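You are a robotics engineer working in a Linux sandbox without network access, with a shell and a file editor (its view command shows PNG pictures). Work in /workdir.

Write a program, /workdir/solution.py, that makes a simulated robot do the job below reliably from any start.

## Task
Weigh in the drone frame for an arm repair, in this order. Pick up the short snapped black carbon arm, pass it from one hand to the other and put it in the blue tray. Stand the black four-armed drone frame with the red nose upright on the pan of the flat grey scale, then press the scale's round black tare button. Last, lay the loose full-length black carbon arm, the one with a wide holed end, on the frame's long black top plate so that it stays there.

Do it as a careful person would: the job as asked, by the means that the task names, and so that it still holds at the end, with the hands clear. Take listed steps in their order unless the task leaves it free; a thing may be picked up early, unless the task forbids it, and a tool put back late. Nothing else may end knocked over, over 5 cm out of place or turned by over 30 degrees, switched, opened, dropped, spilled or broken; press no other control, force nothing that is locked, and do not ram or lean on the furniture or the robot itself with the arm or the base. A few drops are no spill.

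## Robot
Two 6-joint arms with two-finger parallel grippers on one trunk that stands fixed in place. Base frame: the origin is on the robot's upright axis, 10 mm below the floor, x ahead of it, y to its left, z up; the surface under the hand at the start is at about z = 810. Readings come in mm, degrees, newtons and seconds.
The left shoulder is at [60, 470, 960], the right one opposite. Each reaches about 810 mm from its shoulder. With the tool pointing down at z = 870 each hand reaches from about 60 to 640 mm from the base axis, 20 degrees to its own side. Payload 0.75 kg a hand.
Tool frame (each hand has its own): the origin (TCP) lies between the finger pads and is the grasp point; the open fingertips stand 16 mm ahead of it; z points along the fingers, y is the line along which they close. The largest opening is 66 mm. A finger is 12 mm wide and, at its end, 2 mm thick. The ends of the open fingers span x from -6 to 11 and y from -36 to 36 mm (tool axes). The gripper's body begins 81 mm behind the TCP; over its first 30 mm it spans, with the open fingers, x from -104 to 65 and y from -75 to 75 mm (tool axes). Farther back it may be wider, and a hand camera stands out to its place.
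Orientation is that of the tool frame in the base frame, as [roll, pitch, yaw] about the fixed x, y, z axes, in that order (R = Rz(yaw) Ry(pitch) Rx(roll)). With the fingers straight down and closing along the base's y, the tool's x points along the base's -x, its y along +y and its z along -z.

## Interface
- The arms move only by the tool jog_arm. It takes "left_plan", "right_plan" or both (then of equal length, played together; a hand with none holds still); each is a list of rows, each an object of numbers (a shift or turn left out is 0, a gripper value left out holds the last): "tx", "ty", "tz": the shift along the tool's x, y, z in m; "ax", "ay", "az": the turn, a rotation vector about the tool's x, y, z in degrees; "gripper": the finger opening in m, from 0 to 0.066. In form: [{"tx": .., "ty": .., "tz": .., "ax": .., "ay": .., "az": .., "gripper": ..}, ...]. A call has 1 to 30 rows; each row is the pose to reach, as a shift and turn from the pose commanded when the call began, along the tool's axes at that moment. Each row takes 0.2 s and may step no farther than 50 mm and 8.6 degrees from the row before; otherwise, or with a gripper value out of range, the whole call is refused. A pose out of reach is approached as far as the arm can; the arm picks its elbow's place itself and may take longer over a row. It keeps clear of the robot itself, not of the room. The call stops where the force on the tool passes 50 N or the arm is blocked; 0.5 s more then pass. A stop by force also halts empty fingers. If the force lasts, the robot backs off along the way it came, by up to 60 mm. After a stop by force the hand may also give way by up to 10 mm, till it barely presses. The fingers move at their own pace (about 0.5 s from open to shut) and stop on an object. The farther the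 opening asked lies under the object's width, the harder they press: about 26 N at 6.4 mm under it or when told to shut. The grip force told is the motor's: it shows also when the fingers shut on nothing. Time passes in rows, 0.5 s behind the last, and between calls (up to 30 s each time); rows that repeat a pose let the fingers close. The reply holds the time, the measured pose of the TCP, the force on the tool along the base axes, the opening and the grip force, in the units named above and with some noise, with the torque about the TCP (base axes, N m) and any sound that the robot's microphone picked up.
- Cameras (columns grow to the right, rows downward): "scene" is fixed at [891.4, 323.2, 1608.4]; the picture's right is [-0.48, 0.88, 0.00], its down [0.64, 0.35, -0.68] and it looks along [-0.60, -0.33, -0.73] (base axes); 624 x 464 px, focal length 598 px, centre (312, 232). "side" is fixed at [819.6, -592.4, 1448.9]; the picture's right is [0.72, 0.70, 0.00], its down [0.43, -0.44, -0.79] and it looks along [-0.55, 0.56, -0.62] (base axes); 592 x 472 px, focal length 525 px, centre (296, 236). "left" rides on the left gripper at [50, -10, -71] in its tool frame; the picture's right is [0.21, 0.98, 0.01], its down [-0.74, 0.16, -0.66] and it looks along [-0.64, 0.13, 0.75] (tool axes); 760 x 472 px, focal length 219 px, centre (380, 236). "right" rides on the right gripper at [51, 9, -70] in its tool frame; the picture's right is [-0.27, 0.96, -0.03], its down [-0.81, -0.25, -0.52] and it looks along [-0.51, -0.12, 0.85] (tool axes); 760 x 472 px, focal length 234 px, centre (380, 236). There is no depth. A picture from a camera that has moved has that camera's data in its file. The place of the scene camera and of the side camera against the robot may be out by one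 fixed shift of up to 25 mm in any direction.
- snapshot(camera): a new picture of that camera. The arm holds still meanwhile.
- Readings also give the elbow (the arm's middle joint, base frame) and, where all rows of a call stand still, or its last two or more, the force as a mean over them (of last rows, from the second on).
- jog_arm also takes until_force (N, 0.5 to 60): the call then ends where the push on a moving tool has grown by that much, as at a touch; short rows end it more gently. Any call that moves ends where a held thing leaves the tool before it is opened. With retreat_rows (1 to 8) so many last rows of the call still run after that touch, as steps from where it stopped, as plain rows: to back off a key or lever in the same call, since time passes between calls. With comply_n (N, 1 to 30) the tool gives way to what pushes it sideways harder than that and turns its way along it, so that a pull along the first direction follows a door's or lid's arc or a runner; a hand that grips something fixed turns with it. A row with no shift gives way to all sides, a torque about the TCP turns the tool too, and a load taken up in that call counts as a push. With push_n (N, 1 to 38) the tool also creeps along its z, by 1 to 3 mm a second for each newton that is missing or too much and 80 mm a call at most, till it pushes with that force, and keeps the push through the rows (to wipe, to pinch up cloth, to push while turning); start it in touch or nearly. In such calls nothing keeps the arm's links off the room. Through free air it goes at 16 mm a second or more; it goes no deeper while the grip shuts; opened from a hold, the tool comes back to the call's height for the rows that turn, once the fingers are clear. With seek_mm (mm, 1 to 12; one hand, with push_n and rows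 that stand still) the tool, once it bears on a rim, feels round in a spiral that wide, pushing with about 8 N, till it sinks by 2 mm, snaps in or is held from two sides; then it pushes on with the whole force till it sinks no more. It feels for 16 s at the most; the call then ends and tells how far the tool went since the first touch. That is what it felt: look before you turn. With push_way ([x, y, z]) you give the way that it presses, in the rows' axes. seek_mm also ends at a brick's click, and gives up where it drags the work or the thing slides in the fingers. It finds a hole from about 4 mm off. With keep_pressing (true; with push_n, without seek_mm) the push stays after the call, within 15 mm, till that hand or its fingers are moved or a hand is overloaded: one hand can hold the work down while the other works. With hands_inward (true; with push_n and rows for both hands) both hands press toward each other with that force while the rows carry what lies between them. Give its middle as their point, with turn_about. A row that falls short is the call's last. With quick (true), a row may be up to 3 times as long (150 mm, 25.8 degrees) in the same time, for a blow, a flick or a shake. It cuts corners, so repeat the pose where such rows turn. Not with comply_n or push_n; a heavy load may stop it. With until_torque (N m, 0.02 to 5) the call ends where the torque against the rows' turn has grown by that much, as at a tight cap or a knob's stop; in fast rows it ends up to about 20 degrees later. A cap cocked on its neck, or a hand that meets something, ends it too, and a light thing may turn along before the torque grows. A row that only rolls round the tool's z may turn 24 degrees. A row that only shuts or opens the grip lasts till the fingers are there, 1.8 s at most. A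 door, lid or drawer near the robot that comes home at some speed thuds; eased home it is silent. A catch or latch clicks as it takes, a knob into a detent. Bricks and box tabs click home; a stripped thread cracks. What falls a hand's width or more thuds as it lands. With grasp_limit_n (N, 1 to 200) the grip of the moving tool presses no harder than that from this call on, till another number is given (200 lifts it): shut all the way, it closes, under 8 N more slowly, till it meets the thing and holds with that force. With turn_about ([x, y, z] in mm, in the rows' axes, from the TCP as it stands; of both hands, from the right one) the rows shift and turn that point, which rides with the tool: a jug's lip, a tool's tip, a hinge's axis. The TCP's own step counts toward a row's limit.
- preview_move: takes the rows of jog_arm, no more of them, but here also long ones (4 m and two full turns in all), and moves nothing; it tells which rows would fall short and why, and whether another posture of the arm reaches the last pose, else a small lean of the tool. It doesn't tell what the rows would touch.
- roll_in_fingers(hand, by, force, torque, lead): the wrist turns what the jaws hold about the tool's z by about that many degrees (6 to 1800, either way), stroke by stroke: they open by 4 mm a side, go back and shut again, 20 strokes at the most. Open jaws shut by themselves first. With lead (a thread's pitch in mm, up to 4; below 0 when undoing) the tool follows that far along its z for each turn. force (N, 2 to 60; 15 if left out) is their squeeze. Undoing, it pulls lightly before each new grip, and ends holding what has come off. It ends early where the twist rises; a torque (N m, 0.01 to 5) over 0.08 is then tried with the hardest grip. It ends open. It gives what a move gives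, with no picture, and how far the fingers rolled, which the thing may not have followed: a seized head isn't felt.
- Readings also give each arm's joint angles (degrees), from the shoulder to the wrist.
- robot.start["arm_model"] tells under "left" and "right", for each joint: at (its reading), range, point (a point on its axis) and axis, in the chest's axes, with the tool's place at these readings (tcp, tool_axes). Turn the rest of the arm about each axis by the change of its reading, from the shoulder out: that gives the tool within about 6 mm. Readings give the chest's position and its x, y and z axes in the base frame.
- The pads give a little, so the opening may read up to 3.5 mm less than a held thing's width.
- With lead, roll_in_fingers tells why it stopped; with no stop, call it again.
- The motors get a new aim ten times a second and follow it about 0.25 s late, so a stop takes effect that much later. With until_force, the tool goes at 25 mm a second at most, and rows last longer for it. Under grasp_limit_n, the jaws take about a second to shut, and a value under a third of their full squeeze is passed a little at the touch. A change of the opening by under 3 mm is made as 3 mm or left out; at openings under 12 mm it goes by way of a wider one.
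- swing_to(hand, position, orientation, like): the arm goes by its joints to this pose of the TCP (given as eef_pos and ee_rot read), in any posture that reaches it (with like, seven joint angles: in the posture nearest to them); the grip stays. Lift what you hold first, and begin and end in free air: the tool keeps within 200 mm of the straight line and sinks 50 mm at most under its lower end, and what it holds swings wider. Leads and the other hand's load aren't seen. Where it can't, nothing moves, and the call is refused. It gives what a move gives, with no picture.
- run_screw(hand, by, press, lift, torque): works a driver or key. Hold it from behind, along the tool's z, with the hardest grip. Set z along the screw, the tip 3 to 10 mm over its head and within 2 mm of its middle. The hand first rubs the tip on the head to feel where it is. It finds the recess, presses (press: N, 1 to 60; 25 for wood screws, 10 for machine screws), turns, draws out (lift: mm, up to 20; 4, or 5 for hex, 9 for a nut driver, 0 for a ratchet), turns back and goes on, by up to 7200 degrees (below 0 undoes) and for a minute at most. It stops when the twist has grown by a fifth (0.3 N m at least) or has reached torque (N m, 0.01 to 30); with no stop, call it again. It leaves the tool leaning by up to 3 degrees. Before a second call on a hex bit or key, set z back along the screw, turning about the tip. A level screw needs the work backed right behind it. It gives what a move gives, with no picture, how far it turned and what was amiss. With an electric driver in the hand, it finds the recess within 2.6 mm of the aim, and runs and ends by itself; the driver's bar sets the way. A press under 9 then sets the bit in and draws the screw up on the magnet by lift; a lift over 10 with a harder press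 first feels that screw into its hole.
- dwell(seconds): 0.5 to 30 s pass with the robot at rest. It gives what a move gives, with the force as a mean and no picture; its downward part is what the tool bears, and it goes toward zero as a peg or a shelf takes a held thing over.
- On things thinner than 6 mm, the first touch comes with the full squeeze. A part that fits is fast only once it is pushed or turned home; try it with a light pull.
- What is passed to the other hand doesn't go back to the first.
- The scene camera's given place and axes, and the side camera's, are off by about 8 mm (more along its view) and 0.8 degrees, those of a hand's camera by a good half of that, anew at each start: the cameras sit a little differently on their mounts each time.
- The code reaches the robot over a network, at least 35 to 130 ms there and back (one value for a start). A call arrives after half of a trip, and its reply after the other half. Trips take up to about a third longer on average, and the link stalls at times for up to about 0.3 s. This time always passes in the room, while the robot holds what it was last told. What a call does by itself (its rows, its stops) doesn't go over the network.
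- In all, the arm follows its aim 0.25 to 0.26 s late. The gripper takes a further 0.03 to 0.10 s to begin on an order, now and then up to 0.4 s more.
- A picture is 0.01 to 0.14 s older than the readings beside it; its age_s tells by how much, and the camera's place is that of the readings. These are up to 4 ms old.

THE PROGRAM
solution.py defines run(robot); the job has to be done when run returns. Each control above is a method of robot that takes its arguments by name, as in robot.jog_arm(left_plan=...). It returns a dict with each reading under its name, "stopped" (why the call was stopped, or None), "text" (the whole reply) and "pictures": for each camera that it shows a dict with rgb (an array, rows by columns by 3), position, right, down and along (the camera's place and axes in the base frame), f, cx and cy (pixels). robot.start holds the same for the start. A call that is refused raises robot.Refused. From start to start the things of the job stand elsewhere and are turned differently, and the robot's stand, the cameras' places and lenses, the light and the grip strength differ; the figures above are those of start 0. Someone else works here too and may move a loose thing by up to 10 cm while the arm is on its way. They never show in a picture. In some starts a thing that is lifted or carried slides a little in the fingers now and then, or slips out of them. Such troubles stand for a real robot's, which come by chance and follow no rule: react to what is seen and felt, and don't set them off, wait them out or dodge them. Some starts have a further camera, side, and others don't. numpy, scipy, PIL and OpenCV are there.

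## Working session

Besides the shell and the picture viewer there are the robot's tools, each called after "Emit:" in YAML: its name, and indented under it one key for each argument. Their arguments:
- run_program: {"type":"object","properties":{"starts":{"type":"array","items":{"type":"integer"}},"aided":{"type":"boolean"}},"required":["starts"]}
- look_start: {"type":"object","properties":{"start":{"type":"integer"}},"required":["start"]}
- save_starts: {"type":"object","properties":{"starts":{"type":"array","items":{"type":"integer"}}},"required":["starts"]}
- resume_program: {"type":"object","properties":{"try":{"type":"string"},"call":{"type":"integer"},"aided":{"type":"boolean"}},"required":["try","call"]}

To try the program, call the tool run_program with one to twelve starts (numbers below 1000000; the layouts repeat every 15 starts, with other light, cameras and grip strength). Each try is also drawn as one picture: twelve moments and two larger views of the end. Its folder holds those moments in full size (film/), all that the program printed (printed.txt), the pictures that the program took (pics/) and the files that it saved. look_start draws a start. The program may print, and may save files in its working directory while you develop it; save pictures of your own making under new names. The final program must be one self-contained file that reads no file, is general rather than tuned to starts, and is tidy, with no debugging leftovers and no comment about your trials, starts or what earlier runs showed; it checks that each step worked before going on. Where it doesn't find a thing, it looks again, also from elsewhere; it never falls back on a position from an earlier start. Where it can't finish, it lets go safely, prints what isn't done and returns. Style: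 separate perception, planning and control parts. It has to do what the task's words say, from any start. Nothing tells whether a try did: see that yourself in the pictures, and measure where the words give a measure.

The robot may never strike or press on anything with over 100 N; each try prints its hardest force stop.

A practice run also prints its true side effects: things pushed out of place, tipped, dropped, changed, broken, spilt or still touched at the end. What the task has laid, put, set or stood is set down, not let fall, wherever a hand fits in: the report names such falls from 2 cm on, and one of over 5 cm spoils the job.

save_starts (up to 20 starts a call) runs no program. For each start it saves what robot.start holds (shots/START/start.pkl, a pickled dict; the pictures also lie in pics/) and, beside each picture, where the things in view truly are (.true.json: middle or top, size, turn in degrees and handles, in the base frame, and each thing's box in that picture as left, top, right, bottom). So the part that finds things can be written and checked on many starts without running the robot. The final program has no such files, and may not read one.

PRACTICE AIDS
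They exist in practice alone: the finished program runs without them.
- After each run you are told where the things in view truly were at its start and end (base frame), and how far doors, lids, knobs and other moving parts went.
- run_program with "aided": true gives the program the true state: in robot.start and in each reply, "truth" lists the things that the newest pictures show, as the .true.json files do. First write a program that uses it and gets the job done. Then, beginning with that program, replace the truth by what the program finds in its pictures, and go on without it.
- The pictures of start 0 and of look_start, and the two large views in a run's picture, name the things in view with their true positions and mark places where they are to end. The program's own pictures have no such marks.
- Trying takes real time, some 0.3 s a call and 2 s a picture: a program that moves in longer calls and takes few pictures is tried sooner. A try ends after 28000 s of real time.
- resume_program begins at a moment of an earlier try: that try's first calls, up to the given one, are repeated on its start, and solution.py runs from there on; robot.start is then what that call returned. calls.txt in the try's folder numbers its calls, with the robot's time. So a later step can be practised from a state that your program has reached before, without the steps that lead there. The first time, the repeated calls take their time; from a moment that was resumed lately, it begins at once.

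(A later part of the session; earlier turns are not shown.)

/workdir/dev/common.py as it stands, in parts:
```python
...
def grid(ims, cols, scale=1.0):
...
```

```bash
cd /workdir/dev; cat parts/90_job.py debug.py build.sh; cat lg
```

```text
# ======================================================================
# The job
# ======================================================================

REPLANS = 4
MISHAPS = 12


class Job:
    """The steps of the task. Each can be begun again from whatever state a mishap has left."""

    def __init__(self, robot):
        self.robot = robot
        self.world = World(robot.start)
        self.eyes = Eyes(robot, self.world)
        self.planner = Planner(self.world)
        self.arms = {hand: Arm(robot, self.world, hand) for hand in HANDS}
        self.taker = None
        self.tared = False
        self.steps = [
            ("pass the snapped arm from hand to hand and put it in the tray", self.put_snapped_arm_in_tray,
             lambda: self.taker and self.world.rests_on(SNAPPED, TRAY_FLOOR, TRAY_HALF_FLOOR)),
            ("stand the drone frame on the scale", self.stand_frame_on_scale,
             lambda: self.world.rests_on(FRAME, PAN_MIDDLE, (20, 20))),
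            ("press the tare button", self.press_tare_button, lambda: self.tared),
            ("lay the spare arm on the frame's top plate", self.lay_spare_arm_on_frame,
             lambda: self.world.rests_on(SPARE, TOP_PLATE_MIDDLE, (30, 14))),
        ]

    # ---- getting about ----

    def go(self, hand, target, gap=None):
        """Travel with an empty hand, with the other one out of the way."""
        self.park(OTHER_HAND[hand])
        self.arms[hand].travel(target, self.world.bench + 110, gap)

    def park(self, hand):
        rest = self.planner.rest(hand)
        if not self.world.held_by(hand) and separation(self.arms[hand].tool, rest)[0] > 70:
            self.arms[hand].travel(rest, self.world.bench + 110)

    def carry(self, name, goal):
        """Bring a held thing over a pose, just clear of what lies between."""
        height = max(self.world.bench + CARRY_HEIGHT[name], goal[2, 3])
        target = raised(goal, height - goal[2, 3]) @ self.world.grip(name)
        self.arms[self.world.holder(name)].travel(target, target[2, 3])

    def back_off(self):
        """Draw empty hands back from whatever they are near."""
        for hand, arm in self.arms.items():
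            if not self.world.held_by(hand) and arm.tool[2, 3] < self.world.bench + 80:
                arm.move(self.planner.backed_off(hand, arm.tool, 60))

    # ---- finding things ----

    def survey(self):
        pictures = {camera: self.world.note_picture(camera, data)
                    for camera, data in self.robot.start["pictures"].items()}
        fixed = [pictures[camera] for camera in self.eyes.fixed]
        for name in SHAPES:
            self.eyes.search(fixed, name)
        self.eyes.study(fixed + [pictures[hand] for hand in HANDS], SHAPES)
        for arm in self.arms.values():
            arm.anchor()

    def find(self, name):
        """Find a thing that is not where it was thought to be, from one viewpoint after another."""
        def found_by(cameras):
            pictures = [self.eyes.take(camera) for camera in cameras]
            return name in self.eyes.study(pictures, SHAPES) or self.eyes.search(pictures, name)

        self.world.unconfirmed.add(name)
        loaded = [hand for hand in HANDS if self.world.held_by(hand)]
        for hand in HANDS:
            self.park(hand)
        for hand in loaded:
            arm = self.arms[hand]
            arm.move(shifted(arm.tool, [0, 0.4 * (self.planner.rest(hand)[1, 3] - arm.tool[1, 3]), 0]))
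        if found_by(self.eyes.fixed + loaded):
            return
        for hand, lookout in [] if loaded else self.planner.lookouts(name):
            self.go(hand, lookout, WIDEST_GAP)
            if found_by([hand]):
                return
        raise Trouble(f"the {name} is nowhere to be seen")

    # ---- picking up and setting down ----

    def pick(self, name, hands, grips, goals=None):
        """Approach a thing in stages, looking at each, and plan anew if it has been moved."""
        for _ in range(REPLANS):
            grip = self.planner.grip(name, hands, grips, goals and goals())
            if self.approach(name, grip, OPEN_GAP[name]):
                break
        else:
            raise Trouble(f"the {name} does not stay in sight")
        arm = self.arms[grip.hand]
        target = self.world.frame(name) @ grip.pose
        arm.move(raised(target, 13), within=2.5)
        if name == FRAME:
            arm.move(target, within=3.0)
        else:
            arm.touch_down(target[2, 3])
        arm.grasp(name)
        arm.move(raised(arm.tool, 25))
        self.eyes.look([grip.hand], [name])

    def approach(self, name, grip, gap):
        """Bring a hand near a pose on a thing; returns whether the thing is still where the plan had it."""
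        planned = self.world.frame(name)
        for distance, move in ((110, partial(self.go, grip.hand)), (45, self.arms[grip.hand].move)):
            move(self.planner.backed_off(grip.hand, self.world.frame(name) @ grip.pose, distance), gap)
            if name not in self.eyes.look([grip.hand], [name]):
                self.eyes.false_leads[name].append(self.world.frame(name))
                self.find(name)
                return False
            if np.greater(separation(planned, self.world.frame(name)), (15, 10)).any():
                return False
        return True

    def set_down(self, name, goals):
        """Carry a held thing to the best of its goals, look at both again, and lower it until it rests."""
        hand, bearer = self.world.holder(name), BEARER[name]
        arm = self.arms[hand]
        self.park(OTHER_HAND[hand])
        for _ in range(REPLANS):
            planned = self.world.frame(bearer)
            goal = cheapest([self.planner.goal(name, hand, self.world.grip(name), goals())], f"the {bearer}").pose
            self.carry(name, goal)
            if bearer not in self.eyes.look([*self.eyes.fixed, hand], [name, bearer]):
                self.find(bearer)
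            elif np.less(separation(planned, self.world.frame(bearer)), (12, 8)).all():
                break
        else:
            raise Trouble(f"the {bearer} does not stay in sight")
        goal = self.world.frame(bearer) @ inverse(planned) @ goal
        target = goal @ self.world.grip(name)
        target = raised(target, max(0.0, goal[2, 3] - apply(target, FINGER_TIP)[:, 2].min()))
        arm.move(raised(target, 13), within=4.0)
        arm.touch_down(target[2, 3])
        arm.ease_off()
        arm.release()
        arm.move(raised(arm.tool, 30))
        arm.move(self.planner.backed_off(hand, arm.tool, 60), WIDEST_GAP)
        self.eyes.look([hand], [name, bearer])

    # ---- the steps ----

    def hand_over(self):
        giver = self.arms[self.world.holder(SNAPPED)]
        taker = self.arms[OTHER_HAND[giver.hand]]
        self.park(taker.hand)
        self.carry(SNAPPED, self.planner.meeting())
        self.eyes.look([giver.hand], [SNAPPED])

        def target(distance):
            return withdrawn(self.world.frame(SNAPPED) @ self.planner.taking_grip(), distance)

        self.go(taker.hand, target(90), OPEN_GAP[SNAPPED])
        self.eyes.look([taker.hand], [SNAPPED])
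        taker.move(target(30))
        if SNAPPED not in self.eyes.look([giver.hand, taker.hand], [SNAPPED]):
            raise Trouble("the snapped arm cannot be made out between the hands")
        taker.move(target(0), within=2.0)
        taker.grasp(SNAPPED)
        giver.release()
        self.taker = taker.hand
        giver.move(withdrawn(giver.tool, 70))

    def put_snapped_arm_in_tray(self):
        if not self.taker:
            if not self.world.holder(SNAPPED):
                giver = "right" if self.world.frame(SNAPPED)[1, 3] < self.world.frame(TRAY)[1, 3] else "left"
                self.pick(SNAPPED, [giver], giving_grips())
            self.hand_over()
        elif not self.world.holder(SNAPPED):
            self.pick(SNAPPED, [self.taker], middle_grips(SNAPPED), self.planner.tray_goals)
        self.set_down(SNAPPED, self.planner.tray_goals)

    def stand_frame_on_scale(self):
        self.tared = False
        if not self.world.holder(FRAME):
            self.pick(FRAME, HANDS, plate_grips(), self.planner.pan_goals)
        self.set_down(FRAME, self.planner.pan_goals)

    def press_tare_button(self):
        """Press harder each time until the display has gone from the frame's weight to a lone zero."""
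        for force in (8.0, 18.0, 32.0):
            press = self.planner.press()
            if not self.approach(SCALE, press, 0.0):
                return
            arm = self.arms[press.hand]
            target = self.world.frame(SCALE) @ press.pose
            arm.move(raised(target, 13), within=2.0)
            arm.touch_down(target[2, 3] - BUTTON_TRAVEL, force)
            arm.move(raised(arm.tool, 70))
            arm.move(self.planner.display_view(target), WIDEST_GAP)
            readings = (self.eyes.display_digits(camera) for camera in [press.hand, *self.eyes.fixed])
            self.tared = next(filter(None, readings), None) == 1
            if self.tared:
                return
        raise Trouble("the scale does not show zero")

    def lay_spare_arm_on_frame(self):
        if not self.world.holder(SPARE):
            self.pick(SPARE, HANDS, middle_grips(SPARE), self.planner.plate_goals)
        self.set_down(SPARE, self.planner.plate_goals)

    # ---- the order of work ----

    def open_steps(self):
        return [(words, do) for words, do, done in self.steps if len(self.world.places) < len(SHAPES) or not done()]

    def advance(self):
        """Do the next thing that is due; returns whether the job is complete."""
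        self.back_off()
        for name in SHAPES:
            if name not in self.world.places or name in self.world.unconfirmed:
                self.find(name)
        if self.open_steps():
            self.open_steps()[0][1]()
            return False
        for hand in HANDS:
            self.park(hand)
        self.eyes.look(self.eyes.fixed, SHAPES)
        return not self.open_steps()

    def let_go(self):
        """Set whatever is held down where it is, and take the hands away."""
        for hand, arm in self.arms.items():
            name = self.world.held_by(hand)
            if name:
                foot = self.world.frame(name)[:3, 3]
                with contextlib.suppress(Trouble):
                    arm.touch_down(arm.tool[2, 3] - foot[2] + self.world.bench + self.world.surface_under(name, foot))
                arm.release()
        self.back_off()
        for hand in HANDS:
            self.park(hand)


def run(robot):
    job = Job(robot)
    job.survey()
    for _ in range(len(job.steps) + 1 + MISHAPS):
        try:
            if job.advance():
                print("The job is done.")
                return
        except Trouble as trouble:
            print(f"Trouble: {trouble}.")
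    with contextlib.suppress(Trouble):
        job.let_go()
    for words, _ in job.open_steps():
        print(f"Not done: {words}.")


# ---------------- development only ----------------
import sys as _sys, pickle as _pickle, traceback as _tb, os as _os
np.set_printoptions(precision=1, suppress=True, linewidth=220)
_L = None; _J = {}; _TRUTH = {}; _PICS = []
def _log(*a): print(*a, file=_L, flush=True)
def _truth(things):
    for t in things:
        k = {'snapped carbon arm': (SNAPPED, 0), 'spare carbon arm': (SPARE, 0), 'drone frame': (FRAME, 90), 'bench scale': (SCALE, 90), 'parts tray': (TRAY, 0)}.get(t['name'])
        if k and 'centre' in t: _TRUTH[k[0]] = (np.r_[t['centre'][:2], t['foot_top_z']], t['yaw'] + k[1], t.get('tilt'))
class _Robot:
    def __init__(s, r): s.r = r; s.start = r.start; s.Refused = r.Refused; s.n = 0; _truth(r.start.get('truth', []))
    def __getattr__(s, name):
        def call(**k):
            s.n += 1
            rep = getattr(s.r, name)(**k); _truth(rep.get('truth', []))
            if name == 'jog_arm':
                h = 'left' if 'left_plan' in k else 'right'
                if rep['stopped']: _J['touch'+h] = _J.get('touch'+h, 0) + 1
                snd = [l for l in rep['text'].split('\n') if 'sound' in l.lower() or 'heard' in l.lower() or 'short' in l.lower()]
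                _log(f"    #{s.n} t{rep['clock']:.0f} {h[0]} n{len(k[h+'_plan'])}", {a: b for a, b in k.items() if 'plan' not in a} or '', np.array(rep[h+'_eef_pos']), 'F', np.array(rep[h+'_wrist_force']).round(), 'gap', rep['right_finger_gap'], rep['left_finger_gap'], (rep['stopped'] or '')[:110], *snd)
            return rep
        return call
def _p(T): return f'({T[0,3]:.1f},{T[1,3]:.1f},{T[2,3]-_J["w"].bench:.1f} y{yaw_of(T):.0f} t{np.degrees(np.arcsin(T[2,0])):.0f},{np.degrees(np.arcsin(T[2,1])):.0f})'
def _wrap(cls, name, before=None, after=None):
    f = getattr(cls, name)
    def g(s, *a, **k):
        if before: before(s, *a, **k)
        r = f(s, *a, **k)
        if after: after(s, r, *a, **k)
        return r
    setattr(cls, name, g)
_SUR = []
_wrap(World, '__init__', after=lambda s, r, *a: _J.update(w=s))
_wrap(Estimator, 'surprise', after=lambda s, r, e: _SUR.append(round(r)))
def _np(s, pic, cam, data): pic.raw = data['rgb']; pic.n = _J['r'].n; pic.notes = []; pic.marks = []; _PICS.append(pic)
_wrap(World, 'note_picture', after=_np)
def _ns0(s, pic, name, fit, m): _J['old'] = s.places.get(name); _SUR.clear()
def _ns(s, ok, pic, name, fit, m):
    pic.notes.append(f"{name[:2]}{'' if ok else '!'}{'*' if s.places.get(name) is not _J['old'] else ''} {fit.support:.2f}/{fit.shown:.1f}/{','.join(map(str,_SUR))}")
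    pic.marks.append((ok, pic.project(apply(fit.frame, slab_contour(pic, SHAPES[name], fit.frame)[0]))))
_wrap(World, 'note_sighting', before=_ns0, after=_ns)
_wrap(World, 'note_fingers', after=lambda s, ok, pic, fit: pic.notes.append(f"fi{'' if ok else '!'} {fit.support:.2f}/{_SUR[-1]}"))
def _st(s, seen, pics, wanted):
    for pic in pics:
        _log(f'    #{pic.n} PIC {pic.name}:', ' '.join(pic.notes))
        im = pic.raw.copy()
        for ok, px in pic.marks:
            for u in px.round().astype(int): cv2.circle(im, tuple(u), 1, (0, 255, 0) if ok else (255, 0, 0), -1)
        cv2.drawContours(im, cv2.findContours(pic.hidden, cv2.RETR_LIST, cv2.CHAIN_APPROX_NONE)[0], -1, (0, 120, 255), 1)
        cv2.putText(im, f'{pic.n} {pic.name}', (5, 20), 0, 0.7, (255, 0, 255), 2)
        cv2.imwrite(f'ov_{pic.n:03d}_{pic.name}.jpg', im[..., ::-1])
    if len(wanted) < 5:
        for n in wanted:
            if n in s.world.places: _log('     ', n, 'seen' if n in seen else 'NOT SEEN', _p(s.world.frame(n)), s.world.estimate[s.world.places[n].correction] if s.world.holder(n) else '', 'true', *_TRUTH.get(n, ''))
_wrap(Eyes, 'study', after=_st)
def _fo(s, r, path, gap=None): _log('        miss', s.tool[:3, 3] - path[-1][:3, 3], f'{separation(s.tool, path[-1])[1]:.1f}deg q', s.joints.round(), ''); _DATA.append((s.hand, _J.get('touch'+s.hand, 0), s.world.held_by(s.hand), s.onward.copy(), _J['q0'], s.joints, s.kinematics.backward(s.commanded), s.kinematics.levers(s.joints), s.tool[:3, 3] - path[-1][:3, 3]))
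_DATA = []
_wrap(Arm, '_follow', before=lambda s, *a: _J.update(q0=s.joints), after=_fo)
_ll = lettering_length
def lettering_length(p, f):
    r = _ll(p, f); _log('  LETTERING', r); return r
_wrap(Arm, 'touch_down', after=lambda s, r, t, *a, **k: _log('  TOUCH miss', round(s.tool[2, 3] - t, 1)))
_wrap(Arm, 'grasp', after=lambda s, r, n: _log('  GRASP', n, s.gap))
for _n in [n for n in vars(Job) if callable(getattr(Job, n)) and n not in ('__init__', 'park', 'go', 'open_steps', 'back_off', 'advance')]:
    _wrap(Job, _n, before=lambda s, *a, _n=_n, **k: _log(_n.upper(), *[x for x in a if isinstance(x, str)]))
_wrap(Planner, 'grip', after=lambda s, o, n, *a: _log('  plan', n, o.hand, f'cost {o.cost:.1f}', _p(s.world.frame(n) @ o.pose)))
_ti = Trouble.__init__
def _tinit(s, *a): _ti(s, *a); _log('TROUBLE', *a)
Trouble.__init__ = _tinit
_run = run
def run(robot):
    global _L
    _L = open('log.txt', 'w'); _J.clear(); _J['r'] = _Robot(robot); _PICS.clear(); _TRUTH.clear()
    try: _run(_J['r'])
    except Exception: _log(_tb.format_exc()); print('CRASH', _tb.format_exc()[-400:])
    w = _J['w']; _pickle.dump(_DATA, open('data.pkl', 'wb')); _DATA.clear()
    _log('END bench', round(w.bench, 1), 'arms', w.estimate['right'], w.estimate['left'], 'sizes', *[w.estimate[n] for n in SHAPES])
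    for n in w.places: _log('  ', n, _p(w.frame(n)), *_TRUTH.get(n, ''))
#!/bin/bash
cd /workdir/dev
if [ "$1" = final ]; then cat parts/*.py > ../solution.py; else cat parts/*.py debug.py $2 > ../solution.py; fi
python3 -m py_compile ../solution.py && wc -l ../solution.py
#!/bin/bash
# lg run from to
sed -z 's/\n        miss/ miss/g' /workdir/runs/$1/log.txt | sed 's/stopped in row.*hand): the force on the tool changed.*/STOP/; s/  */ /g; s/\[ /[/g' | awk -v a=$2 -v b=$3 '{ if (match($0,/#[0-9]+/)) n=substr($0,RSTART+1,RLENGTH-1)+0; if (n>=a && n<=b) print }' | cut -c1-${4:-150}
```

```bash
cd /workdir/dev; ./lg 008_start10 0 200 170; cat ../runs/008_start10/printed.txt | tail -20; ls ../runs/008_start10
```

```text
SURVEY
 #0 PIC scene: tr* 0.97/1.0/0 sc* 0.91/1.0/0 sn* 0.99/1.0/2 dr 0.98/1.0/1 tr 0.97/1.0/0 sc 0.91/1.0/0 sp 0.99/1.0/0 sn 0.98/1.0/1
 #0 PIC side: dr* 0.98/1.0/0 sp* 0.98/1.0/0 dr 0.98/1.0/0 tr 0.94/1.0/1 sc 0.91/1.0/5 sp 0.98/1.0/0 sn 0.97/1.0/3
 #0 PIC right: fi 0.76/1 dr 0.98/0.3/2 sc 0.99/0.6/3 sp 0.99/0.9/2 sn 0.94/1.0/4
 #0 PIC left: fi 0.72/2 dr 0.99/0.5/1 tr 0.99/0.5/1 sc 0.98/0.8/6 sn 0.95/1.0/5
PUT_SNAPPED_ARM_IN_TRAY
PICK snapped arm
 plan snapped arm right cost 0.1 (337.6,-151.9,16.9 y108 t30,0)
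APPROACH snapped arm
 #3 t14 l n13 [308.5 373.5 1006. ] F [13. -7. 4.] gap 66.0 66.0 miss [0.5 -0. -1.2] 0.5deg q [22. -16. 118. -1. 79. -4.] 
 #4 t18 r n17 [365.5 -200.1 916.1] F [14. 6. -4.] gap 34.1 66.0 miss [-0.6 -0.7 -3.9] 0.6deg q [26. 12. 110. 39. 59. 80.] 
 #5 PIC right: fi 0.74/0 sn 0.94/1.0/2
 snapped arm seen (328.4,-123.2,0.1 y-72 t-0,0) true [334. -119. 804. 809.] -72.0 0
 #6 t20 r n7 [355.2 -169.5 866. ] F [2. 0. 5.] gap 34.1 66.0 miss [-0.1 -0.7 0.3] 0.1deg q [31. 18. 112. 43. 50. 78.] 
 #7 PIC right: fi 0.74/0 sn 0.92/1.0/2
 snapped arm seen (328.5,-122.6,0.1 y-72 t-0,0) true [334. -119. 804. 809.] -72.0 0
 #8 t22 r n5 [349.1 -148. 841.6] F [-9. -7. 5.] gap 34.1 66.0 miss [0.5 -0. 0.5] 0.4deg q [35. 22. 111. 46. 45. 77.] 
 #9 t23 r n3 [349.4 -147.6 834.9] F [1. -0. 4.] gap 34.1 66.0 miss [0.1 0.6 -0.1] 0.3deg q [35. 23. 112. 47. 44. 76.] 
 #10 t25 r n5 {'until_force': 4.0} [349.9 -147.9 824.1] F [0. -0. 2.] gap 34.3 66.0 STOP
 TOUCH miss -3.7
 #11 t27 r n7 [348.9 -147.7 824.1] F [-4. -1. 0.] gap 10.7 66.0 
 GRASP snapped arm 10.7
 #12 t29 r n5 [350.3 -146.8 854.2] F [-0. 2. -10.] gap 10.7 66.0 miss [2.1 0.4 4.7] 0.9deg q [35. 20. 111. 45. 46. 78.] 
 #13 PIC right: sn 0.96/0.6/0
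 snapped arm seen (330.8,-122.4,31.6 y-71 t-3,1) [-1.3 0.1 -0.3 -0.1 2.7 0.1] true [336. -118. 834. 839.] -72.0 1
HAND_OVER
CARRY snapped arm
 #14 t30 r n3 [350.2 -146.7 870.1] F [0. 1. -10.] gap 10.7 66.0 miss [0.6 -0.1 1.8] 0.1deg q [35. 18. 110. 43. 47. 80.] 
 #15 t33 r n9 [428.7 -84.6 873.7] F [-12. -11. 2.] gap 10.7 66.0 miss [0.1 1.3 6.5] 1.0deg q [38. 30. 88. 33. 47. 111.] 
 #16 PIC right: sc 0.96/0.5/16 sn 0.96/0.6/8
 snapped arm seen (418.1,-58.1,51.7 y-89 t-0,-0) [-1.3 0.1 0.4 0.3 2.7 0.4] true [425. -53. 850. 859.] -89.0 3
 #17 t38 l n21 [411.2 117.7 945.5] F [-10. 8. 1.] gap 10.7 34.1 
 #18 t40 l n8 [426. 37.5 927.1] F [-9. 8. 2.] gap 10.7 34.1 miss [2.4 -0.8 -5.6] 0.7deg q [40. 29. 83. 39. 48. 107.] 
 #19 PIC left: fi 0.75/0 dr 0.97/0.2/2 sc 0.99/0.1/1 sp 0.99/0.7/3 sn 0.98/0.7/5
 snapped arm seen (418.4,-56.7,49.1 y-89 t2,-2) [-0.1 0.1 2. 1.5 0.4 1. ] true [425. -53. 850. 859.] -89.0 3
 #20 t43 l n6 [424.3 1.7 881.8] F [-12. 12. 3.] gap 10.7 34.1 miss [0.3 0.6 -1.6] 0.6deg q [43. 37. 79. 46. 44. 103.] 
 #21 PIC right: sc 0.96/0.5/10 sn 0.96/0.7/4
 #22 PIC left: fi 0.76/0 sp 0.99/0.7/2 sn 0.96/0.7/2
 snapped arm seen (418.1,-56.7,49.3 y-90 t2,-2) [-0.4 0.2 2.4 1.7 1.1 1.2] true [425. -53. 850. 859.] -89.0 3
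 #23 t45 l n5 [424. -18.9 860.2] F [-12. 14. 4.] gap 10.7 34.1 miss [0.6 0.2 -1.5] 0.4deg q [44. 42. 75. 45. 43. 105.] 
 #24 t47 l n7 [424.1 -19.6 860.6] F [-12. 13. 3.] gap 10.7 13.8 
 GRASP snapped arm 13.8
 #25 t49 r n5 [430.4 -84. 874.3] F [-11. -9. 2.] gap 28.6 13.8 
 #26 t51 r n8 [429.2 -114.4 937.1] F [14. 11. -3.] gap 28.6 13.8 miss [0.1 1. 0.1] 0.2deg q [35. 22. 89. 30. 55. 113.] 
SET_DOWN snapped arm
 #27 t56 r n21 [317.3 -338.9 1006.7] F [12. 6. 1.] gap 28.6 13.8 
 #28 t57 r n5 [303.5 -358.2 1012.6] F [12. 6. 0.] gap 28.6 13.8 miss [-0.5 0.2 0.4] 0.7deg q [22. -17. 117. 4. 79. -1.] 
CARRY snapped arm
 #29 t62 l n21 [346. 460.3 852.7] F [11. 4. -1.] gap 28.6 13.8 
 #30 t63 l n2 [343.3 462.4 852.3] F [11. 4. -2.] gap 28.6 13.8 miss [-1. 0.6 -2.6] 1.1deg q [-21. -3. 151. 73. 35. 52.] 
 #31 PIC scene: dr 0.98/1.0/1 tr 0.95/0.6/1 sc 0.91/1.0/2 sp 0.99/1.0/1 sn 0.98/0.4/0
 #32 PIC side: dr 0.98/1.0/0 tr 0.94/0.9/2 sc 0.91/1.0/6 sp 0.98/1.0/0 sn 0.99/0.5/3
 #33 PIC left: tr 0.94/0.5/4 sn 0.93/0.7/13
 snapped arm seen (365.4,439.8,38.1 y-40 t-1,1) [-1.2 0.5 1.3 0.4 0.5 0.1] true [372. 442. 842. 848.] -41.0 2
 tray seen (366.7,438.1,-0.0 y139 t-0,-0) true [373. 441. 804. 827.] 139.0 0
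 #34 t66 l n5 [345.4 461.8 838.2] F [2. -2. 6.] gap 28.6 13.8 miss [0.9 1. 2.5] 0.9deg q [-21. 1. 151. 79. 34. 44.] 
 #35 t67 l n3 [344.8 462.2 830.9] F [2. 1. 7.] gap 28.6 13.8 miss [-0.5 0.5 1.1] 0.1deg q [-21. 3. 152. 82. 34. 40.] 
 #36 t69 l n5 {'until_force': 4.0} [345.3 462.7 820.9] F [-0. -3. 1.] gap 28.6 13.8 STOP
 TOUCH miss -2.1
 #37 t70 l n1 [344.2 462.7 821.5] F [1. 3. -2.] gap 28.6 13.8 
 #38 t72 l n5 [345.6 463.5 821.3] F [3. 4. -8.] gap 28.6 31.7 
 #39 t73 l n5 [344.8 465.4 851. ] F [-1. 2. -12.] gap 28.6 31.7 miss [-1.2 1.4 0.2] 0.9deg q [-21. -3. 151. 73. 34. 51.] 
 #40 t75 l n6 [316.5 486.4 897.5] F [3. -1. -12.] gap 28.6 65.8 miss [-0.1 -2.9 0.7] 0.9deg q [-31. -16. 150. 54. 46. 65.] 
 #41 PIC left: tr* 0.99/0.8/60,4 sc 0.91/0.5/17 sn 0.93/1.0/6
 snapped arm seen (368.9,438.6,3.9 y-41 t-0,-0) true [374. 443. 808. 814.] -41.0 0
 tray seen (364.9,430.9,0.1 y140 t-0,-0) true [369. 437. 804. 827.] 140.0 0
STAND_FRAME_ON_SCALE
PICK drone frame
 plan drone frame left cost 6.6 (610.7,88.1,34.3 y-172 t-45,0)
APPROACH drone frame
 #42 t77 l n3 [316.3 486.6 910.1] F [2. 0. -13.] gap 28.6 65.8 miss [-0.5 0.2 0.2] 0.3deg q [-31. -18. 149. 52. 48. 69.] 
 #43 t82 l n21 [520.8 291.3 911. ] F [-14. 8. 0.] gap 28.6 65.8 
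 #44 t84 l n10 [532.9 79.4 907.8] F [-12. 16. 2.] gap 28.6 65.8 miss [-6.3 0.8 -8.5] 2.3deg q [51. 43. 65. -46. 57. 76.] 
 #45 PIC left: dr 0.97/0.8/1 sc 1.00/0.2/3
 drone frame seen (630.6,91.2,-0.1 y9 t-0,0) true [637. 96. 804. 839.] 9.0 0
 #46 t87 l n7 [586.5 91.7 869.5] F [-17. 16. 3.] gap 28.6 65.8 miss [1.5 6.6 -1.9] 1.9deg q [46. 52. 56. -47. 54. 73.] 
 #47 PIC left: dr 0.96/0.7/1
 drone frame seen (630.8,91.1,-0.1 y9 t-0,0) true [637. 96. 804. 839.] 9.0 0
 #48 t89 l n6 [615.5 89.9 850.2] F [-20. 19. 3.] gap 28.6 65.8 miss [-1.1 0.2 -2.4] 0.8deg q [44. 58. 46. -44. 54. 70.] 
 #49 t90 l n3 [617.5 90.7 850.4] F [-18. 17. 4.] gap 28.6 65.8 miss [0.9 1.1 -2.2] 0.4deg q [44. 59. 46. -45. 53. 70.] 
 #50 t91 l n4 [617.7 91.2 848.6] F [16. -17. -2.] gap 28.6 65.8 miss [1.1 1.6 -4. ] 0.2deg q [44. 59. 46. -45. 53. 70.] 
 #51 t92 l n3 [615.6 88. 850.6] F [-10. 12. -2.] gap 28.6 65.8 miss [-1. -1.7 -2. ] 0.5deg q [44. 59. 45. -44. 54. 70.] 
 #52 t94 l n4 [616.7 87.1 843.6] F [4. -3. 5.] gap 28.6 65.8 miss [0.1 -2.5 4.1] 0.5deg q [44. 59. 46. -45. 52. 71.] 
 #53 t95 l n3 [615.7 88.1 839.8] F [4. -3. 5.] gap 28.6 65.8 miss [-0.9 -1.4 0.3] 0.4deg q [44. 59. 47. -46. 52. 72.] 
 #54 t98 l n12 [615.7 88.5 838.6] F [-7. 7. 4.] gap 28.6 41.1 
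 GRASP drone frame 41.1
 #55 t100 l n5 [612.7 90.8 840.9] F [1. -2. -11.] gap 28.6 41.1 miss [-3.1 2.2 -22.7] 1.8deg q [44. 59. 47. -45. 53. 69.] 
 #56 PIC left: dr 0.85/0.4/14
 drone frame seen (625.6,94.9,2.6 y7 t-0,0) [0.3 3.4 -1.5 1.7 -0.8 -0.1] true [634. 98. 804. 843.] 9.0 2
SET_DOWN drone frame
CARRY drone frame
 #57 t102 l n5 [611.6 91.5 870.2] F [2. -2. -4.] gap 28.6 40.6 miss [-0.8 0.7 -7.7] 0.8deg q [44. 57. 45. -42. 57. 65.] 
 #58 t104 l n10 [397.6 90. 881.3] F [10. -17. -6.] gap 28.6 40.6 miss [1.8 -1.7 4. ] 0.6deg q [64. 35. 85. -50. 68. 107.] 
 #59 PIC scene: dr* 0.90/0.8/916,1 tr 0.97/1.0/39 sc* 0.90/0.5/51,1 sp 0.99/1.0/0 sn* 0.98/1.0/65,4
 #60 PIC side: dr 0.94/0.8/2 tr 0.95/1.0/5 sc 0.91/0.6/1 sp 0.98/1.0/0 sn 0.99/1.0/8
 #61 PIC left: dr 0.99/0.5/1 sc 1.00/0.1/0 sn 0.99/1.0/8
 drone frame seen (403.8,92.2,40.1 y24 t-16,-1) [-2.6 -0.2 -1.1 0.9 15.1 -2.1] true [414. 100. 822. 899.] 25.0 16
 scale seen (389.8,92.9,-0.3 y22 t-0,-0) true [395. 98. 804. 822.] 22.0 0
 #62 t108 l n6 [391. 92.4 865.4] F [1. -1. 4.] gap 28.6 40.6 miss [-0.3 -0.7 -1.4] 1.2deg q [69. 40. 89. -65. 72. 121.] 
 #63 t109 l n3 [389.9 92.6 859.6] F [2. -1. 4.] gap 28.6 40.6 miss [-1.1 0.2 -1.2] 0.1deg q [69. 40. 89. -66. 71. 122.] 
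 #64 t111 l n5 {'until_force': 4.0} [389.9 92.8 854.6] F [-1. 3. -2.] gap 28.6 40.6 STOP
 TOUCH miss 0.8
 #65 t112 l n1 [388.9 93.6 854.8] F [4. -9. -11.] gap 28.6 40.6 
 #66 t114 l n5 [388.5 94.2 857.4] F [3. -4. -8.] gap 28.6 58.5 
 #67 t115 l n5 [387.3 95.8 893.4] F [1. 2. -9.] gap 28.6 58.5 miss [-1.3 1.4 6. ] 0.7deg q [69. 36. 89. -63. 74. 117.] 
 #68 t117 l n6 [341.3 75.4 926.2] F [2. 0. -9.] gap 28.6 66.0 miss [0.7 -0.2 1.7] 0.1deg q [75. 34. 86. -60. 81. 114.] 
 #69 PIC left: dr 0.82/0.9/0 tr 0.93/0.9/2 sc 0.99/0.3/2 sn 0.97/1.0/9
 drone frame seen (403.1,100.4,17.8 y22 t0,-0) true [410. 106. 822. 857.] 22.0 0
 scale seen (389.6,92.8,-0.3 y22 t-0,-0) true [395. 98. 804. 822.] 22.0 0
PRESS_TARE_BUTTON
APPROACH scale
 #70 t122 l n21 [341.6 55.4 946.5] F [-10. 19. -4.] gap 28.6 0.0 
 #71 t126 l n17 [339.7 16.5 955.7] F [-10. 12. 0.] gap 28.6 0.0 miss [3.3 3.2 4.4] 1.7deg q [59. 38. 53. -1. 89. -80.] 
 #72 PIC left: dr 0.92/0.4/8 sc 0.98/0.6/5 sp 0.98/0.8/6
 scale seen (389.3,92.8,-0.2 y22 t0,-0) true [395. 98. 804. 822.] 22.0 0
 #73 t129 l n7 [338.2 12.2 892.4] F [2. -3. 6.] gap 28.6 0.0 miss [2.1 -1.6 6. ] 0.8deg q [59. 40. 62. -1. 77. -81.] 
 #74 PIC left: dr 0.99/0.2/7 sc 0.98/0.5/6 sp 0.99/0.7/3
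 scale seen (389.4,92.7,-0.2 y22 t0,-0) true [395. 98. 804. 822.] 22.0 0
 #75 t131 l n5 [335.9 13. 856.9] F [2. -3. 7.] gap 28.6 0.0 miss [-0.3 -0.6 2.6] 0.4deg q [59. 42. 65. -1. 72. -81.] 
 #76 t132 l n3 [335.8 12.5 855.1] F [2. -3. 7.] gap 28.6 0.0 miss [-0.4 -1.1 0.8] 0.4deg q [59. 42. 65. -1. 72. -81.] 
 #77 t133 l n3 [335.6 12.7 846.7] F [2. -2. 6.] gap 28.6 0.0 miss [-0.2 0.2 0.4] 0.1deg q [59. 43. 66. -1. 71. -81.] 
 #78 t135 l n5 {'until_force': 8.0} [334.9 13.6 840.7] F [-8. 13. -0.] gap 28.6 0.0 STOP
 TOUCH miss 1.3
 #79 t137 l n8 [334. 14.8 911.9] F [0. 1. -8.] gap 28.6 0.0 miss [-1.1 1.2 1.4] 1.2deg q [59. 40. 58. -1. 83. -81.] 
 #80 t139 l n7 [301.8 50.8 930.5] F [11. -21. 0.] gap 28.6 66.0 miss [0.3 -2.1 8.6] 0.5deg q [60. 27. 77. -1. 76. -80.] 
 #81 PIC left: dr 0.94/0.4/2 sc 0.99/0.6/3 sp 0.99/0.7/1
 scale seen (389.2,92.7,-0.3 y22 t0,-0) true [395. 98. 804. 822.] 22.0 0
 LETTERING 28.5
LAY_SPARE_ARM_ON_FRAME
PICK spare arm
 plan spare arm right cost 6.9 (482.0,-184.1,18.0 y-151 t-30,-0)
APPROACH spare arm
 #82 t144 l n21 [306.9 367.8 1011.1] F [12. -6. 2.] gap 28.6 66.0 
 #83 t145 l n2 [305.1 371.2 1012.4] F [12. -6. 1.] gap 28.6 66.0 miss [-2.3 -0.4 4.4] 0.5deg q [23. -17. 117. -1. 79. -2.] 
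 #84 t148 r n13 [442.2 -212.3 915.5] F [-10. -8. 2.] gap 33.5 66.0 miss [1.9 0.9 -3.1] 0.5deg q [34. 9. 113. -3. 28. 10.] 
 #85 PIC right: sc 0.98/0.1/1 sp 0.97/1.0/18
 spare arm seen (481.4,-184.5,-0.0 y29 t-0,0) true [487. -180. 804. 809.] 29.0 0
 #86 t151 r n6 [469.4 -193.6 861.1] F [-10. -7. 4.] gap 33.5 66.0 miss [-0.5 3. -0.2] 0.4deg q [35. 20. 109. -4. 21. 12.] 
 #87 PIC right: sp 0.96/1.0/13
 spare arm seen (481.7,-184.4,-0.0 y30 t-0,0) true [487. -180. 804. 809.] 29.0 0
 #88 t152 r n4 [489. -186.8 836.5] F [-12. -6. 4.] gap 33.5 66.0 miss [-0.7 -0.2 -0.1] 0.4deg q [34. 26. 104. -4. 20. 11.] 
 #89 t154 r n3 [491.5 -185. 833.1] F [-0. -1. 6.] gap 33.5 66.0 miss [2.3 2. 2.5] 0.7deg q [34. 27. 104. -4. 19. 11.] 
 #90 t155 r n5 {'until_force': 4.0} [492. -184.7 823.6] F [-0. -0. 1.] gap 33.5 66.0 STOP
 TOUCH miss 0.0
 #91 t158 r n7 [492. -186.9 823.7] F [2. -0. 0.] gap 10.7 66.0 
 GRASP spare arm 10.7
 #92 t160 r n5 [489.1 -188. 847.6] F [0. -0. -10.] gap 10.7 66.0 miss [-2.4 -1.9 -1.1] 1.3deg q [34. 25. 103. -4. 24. 12.] 
 #93 PIC right: sp 0.97/0.5/1
 spare arm seen (478.6,-187.4,22.5 y28 t-4,2) [0.6 -0.5 1.6 -0.9 2.7 1.3] true [485. -183. 827. 834.] 28.0 1
SET_DOWN spare arm
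CARRY spare arm
 #94 t162 r n6 [489.1 -186.7 905.6] F [3. 2. -9.] gap 10.7 66.0 miss [0.8 -0.1 0.3] 0.1deg q [34. 19. 99. -2. 33. 9.] 
 #95 t165 r n13 [400.5 95.7 917.2] F [-16. -22. -1.] gap 10.7 66.0 miss [1. 0.3 9.1] 0.7deg q [54. 47. 50. 19. 53. -34.] 
 #96 PIC scene: dr 0.96/0.6/5 tr 0.97/1.0/4 sc 0.99/0.2/0 sn 0.98/1.0/3
 #97 PIC side: dr 0.96/0.8/2 tr 0.94/0.9/3 sc 0.91/0.7/4 sn 0.99/1.0/4
 #98 PIC right: dr 0.90/0.6/11 sc 0.99/0.3/5
 spare arm NOT SEEN (393.3,92.0,89.3 y82 t0,-1) [0.5 -0.5 1.7 -0.8 2.8 1.4] true [398. 97. 890. 903.] 82.0 4
 drone frame seen (404.6,101.2,17.7 y22 t0,-0) true [410. 106. 822. 857.] 22.0 0
 #99 t168 r n4 [400.7 97.3 897.1] F [-0. -2. 4.] gap 10.7 66.0 miss [0.1 0.9 6.1] 0.4deg q [54. 49. 51. 21. 51. -36.] 
 #100 t169 r n3 [400.6 96.5 892.6] F [2. 3. 6.] gap 10.7 66.0 miss [-0.1 0.1 1.6] 0.2deg q [54. 49. 51. 21. 51. -36.] 
 #101 t170 r n3 [400.5 96.2 886.1] F [1. 2. 6.] gap 10.7 66.0 miss [-0.2 -0.3 1.1] 0.2deg q [54. 49. 52. 21. 50. -36.] 
 #102 t173 r n5 {'until_force': 4.0} [401.9 97.4 878. ] F [-4. -6. -2.] gap 10.7 66.0 STOP
 TOUCH miss -0.1
 #103 t173 r n1 [403.8 95. 878. ] F [8. 9. -6.] gap 10.7 66.0 
 #104 t175 r n5 [404.4 95.7 880.7] F [13. 18. -4.] gap 28.6 66.0 
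 #105 t177 r n5 [407.7 94.2 915. ] F [2. 1. -8.] gap 28.6 66.0 miss [4.2 -1.6 4.5] 1.5deg q [54. 48. 48. 17. 54. -32.] 
 #106 t179 r n6 [399.3 67.1 973.5] F [16. 23. 0.] gap 65.8 66.0 miss [-0.7 3.6 7.5] 0.8deg q [53. 39. 55. 18. 56. -33.] 
 #107 PIC right: dr 0.97/0.8/10 tr 0.95/0.6/18 sc! 0.97/0.3/44 sp 0.92/0.3/4 sn 0.99/0.9/5
 spare arm seen (393.9,93.3,50.1 y85 t-0,0) true [399. 97. 855. 860.] 85.0 0
 drone frame seen (405.1,101.7,17.8 y22 t-0,-0) true [411. 107. 822. 857.] 22.0 0
 #108 t184 r n18 [302.2 -358.8 1010. ] F [12. 7. 2.] gap 65.8 66.0 miss [-1.5 -1.4 -0.3] 1.2deg q [22. -17. 118. 4. 79. -1.] 
 #109 PIC scene: dr 0.97/0.6/33 tr 0.97/1.0/2 sc 0.99/0.2/0 sp! 0.72/0.8/ sp! 0.75/0.8/ sp! 0.68/0.8/ sn 0.98/1.0/2
 #110 PIC side: dr 0.96/1.0/29 tr 0.95/1.0/2 sc 0.93/0.8/1 sp 0.98/0.2/3 sn 0.99/1.0/4
END bench 808.4 arms [1. 0.5 -0.4 -3.1 0.3 -0.1 -5.1 -2.5 4.4 -0.2] [-0.4 0.5 -0.6 0.9 0.5 1.9 -6.5 -2.6 5.4 -0.1] sizes [0.7 0. ] [0. -0.5] [-0.2 0. ] [0.3 1. ] [-2.4 3.
 drone frame (405.1,101.9,17.7 y22 t-0,-0) [411. 107. 822. 857.] 22.0 0
 tray (364.1,433.7,-0.2 y140 t-0,0) [369. 437. 804. 827.] 140.0 0
 scale (390.5,93.7,-0.1 y22 t-0,-0) [395. 98. 804. 822.] 22.0 0
 spare arm (393.9,93.3,50.2 y85 t-0,0) [399. 97. 855. 860.] 85.0 0
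 snapped arm (368.8,438.7,4.9 y-41 t0,-0) [374. 443. 808. 814.] -41.0 0
The job is done.
calls.txt
data.pkl
film
film.png
log.txt
ov_000_left.jpg
ov_000_right.jpg
ov_000_scene.jpg
ov_000_side.jpg
ov_005_right.jpg
ov_007_right.jpg
ov_013_right.jpg
ov_016_right.jpg
ov_019_left.jpg
ov_021_right.jpg
ov_022_left.jpg
ov_031_scene.jpg
ov_032_side.jpg
ov_033_left.jpg
ov_041_left.jpg
ov_045_left.jpg
ov_047_left.jpg
ov_056_left.jpg
ov_059_scene.jpg
ov_060_side.jpg
ov_061_left.jpg
ov_069_left.jpg
ov_072_left.jpg
ov_074_left.jpg
ov_081_left.jpg
ov_085_right.jpg
ov_087_right.jpg
ov_093_right.jpg
ov_096_scene.jpg
ov_097_side.jpg
ov_098_right.jpg
ov_107_right.jpg
ov_109_scene.jpg
ov_110_side.jpg
pics
printed.txt
solution.py
```

```bash
cd /workdir/dev; grep -h LETTERING ../runs/*/log.txt; ls ../runs; ls ../runs/008_start10/pics | head -80; cat mont.py
```

```text
  LETTERING 28.5
  LETTERING 28.0
  LETTERING 28.5
002_start0
003_start0
003_start1
004_start0
006_start0
007_start1
007_start10
007_start2
007_start3
008_start1
008_start10
008_start2
008_start3
000_left.json
000_left.png
000_right.json
000_right.png
000_scene.json
000_scene.png
000_side.json
000_side.png
007_right.json
007_right.png
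009_right.json
009_right.png
017_right.json
017_right.png
020_right.json
020_right.png
024_left.json
024_left.png
026_right.json
026_right.png
027_left.json
027_left.png
040_scene.json
040_scene.png
041_side.json
041_side.png
042_left.json
042_left.png
052_left.json
052_left.png
057_left.json
057_left.png
059_left.json
059_left.png
071_left.json
071_left.png
074_scene.json
074_scene.png
075_side.json
075_side.png
076_left.json
076_left.png
086_left.json
086_left.png
090_left.json
090_left.png
092_left.json
092_left.png
100_left.json
100_left.png
105_right.json
105_right.png
107_right.json
107_right.png
114_right.json
114_right.png
118_scene.json
118_scene.png
119_side.json
119_side.png
120_right.json
120_right.png
130_right.json
130_right.png
132_scene.json
132_scene.png
133_side.json
133_side.png
import sys,glob,cv2
from common import grid
d=glob.glob(f'/workdir/runs/{sys.argv[1]}')[0]
fs=[f for n in sys.argv[2:] for f in sorted(glob.glob(f'{d}/ov_{int(n):03d}_*.jpg'))]
cv2.imwrite('/workdir/view/a.png',grid([cv2.imread(f) for f in fs],min(3,len(fs)) if len(fs)!=4 else 2,0.75 if len(fs)>4 else 1))
```

```bash
cd /workdir/dev; python3 - <<'E'
import cv2
from common import grid
d='/workdir/runs/008_start10/pics/'
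ims=[cv2.imread(d+f) for f in ['090_left.png','092_left.png','100_left.png','130_right.png']]
cv2.imwrite('/workdir/view/a.png',grid(ims,2,1))
E
grep -n "" ../runs/008_start10/calls.txt | sed -n 92,101p | cut -c1-200
```

```text
92:92 160.1 s jog_arm
93:93 160.2 s snapshot
94:94 162.1 s jog_arm
95:95 165.4 s jog_arm
96:96 165.5 s snapshot
97:97 165.6 s snapshot
98:98 165.7 s snapshot
99:99 168.1 s jog_arm
100:100 169.3 s jog_arm
101:101 170.5 s jog_arm
```

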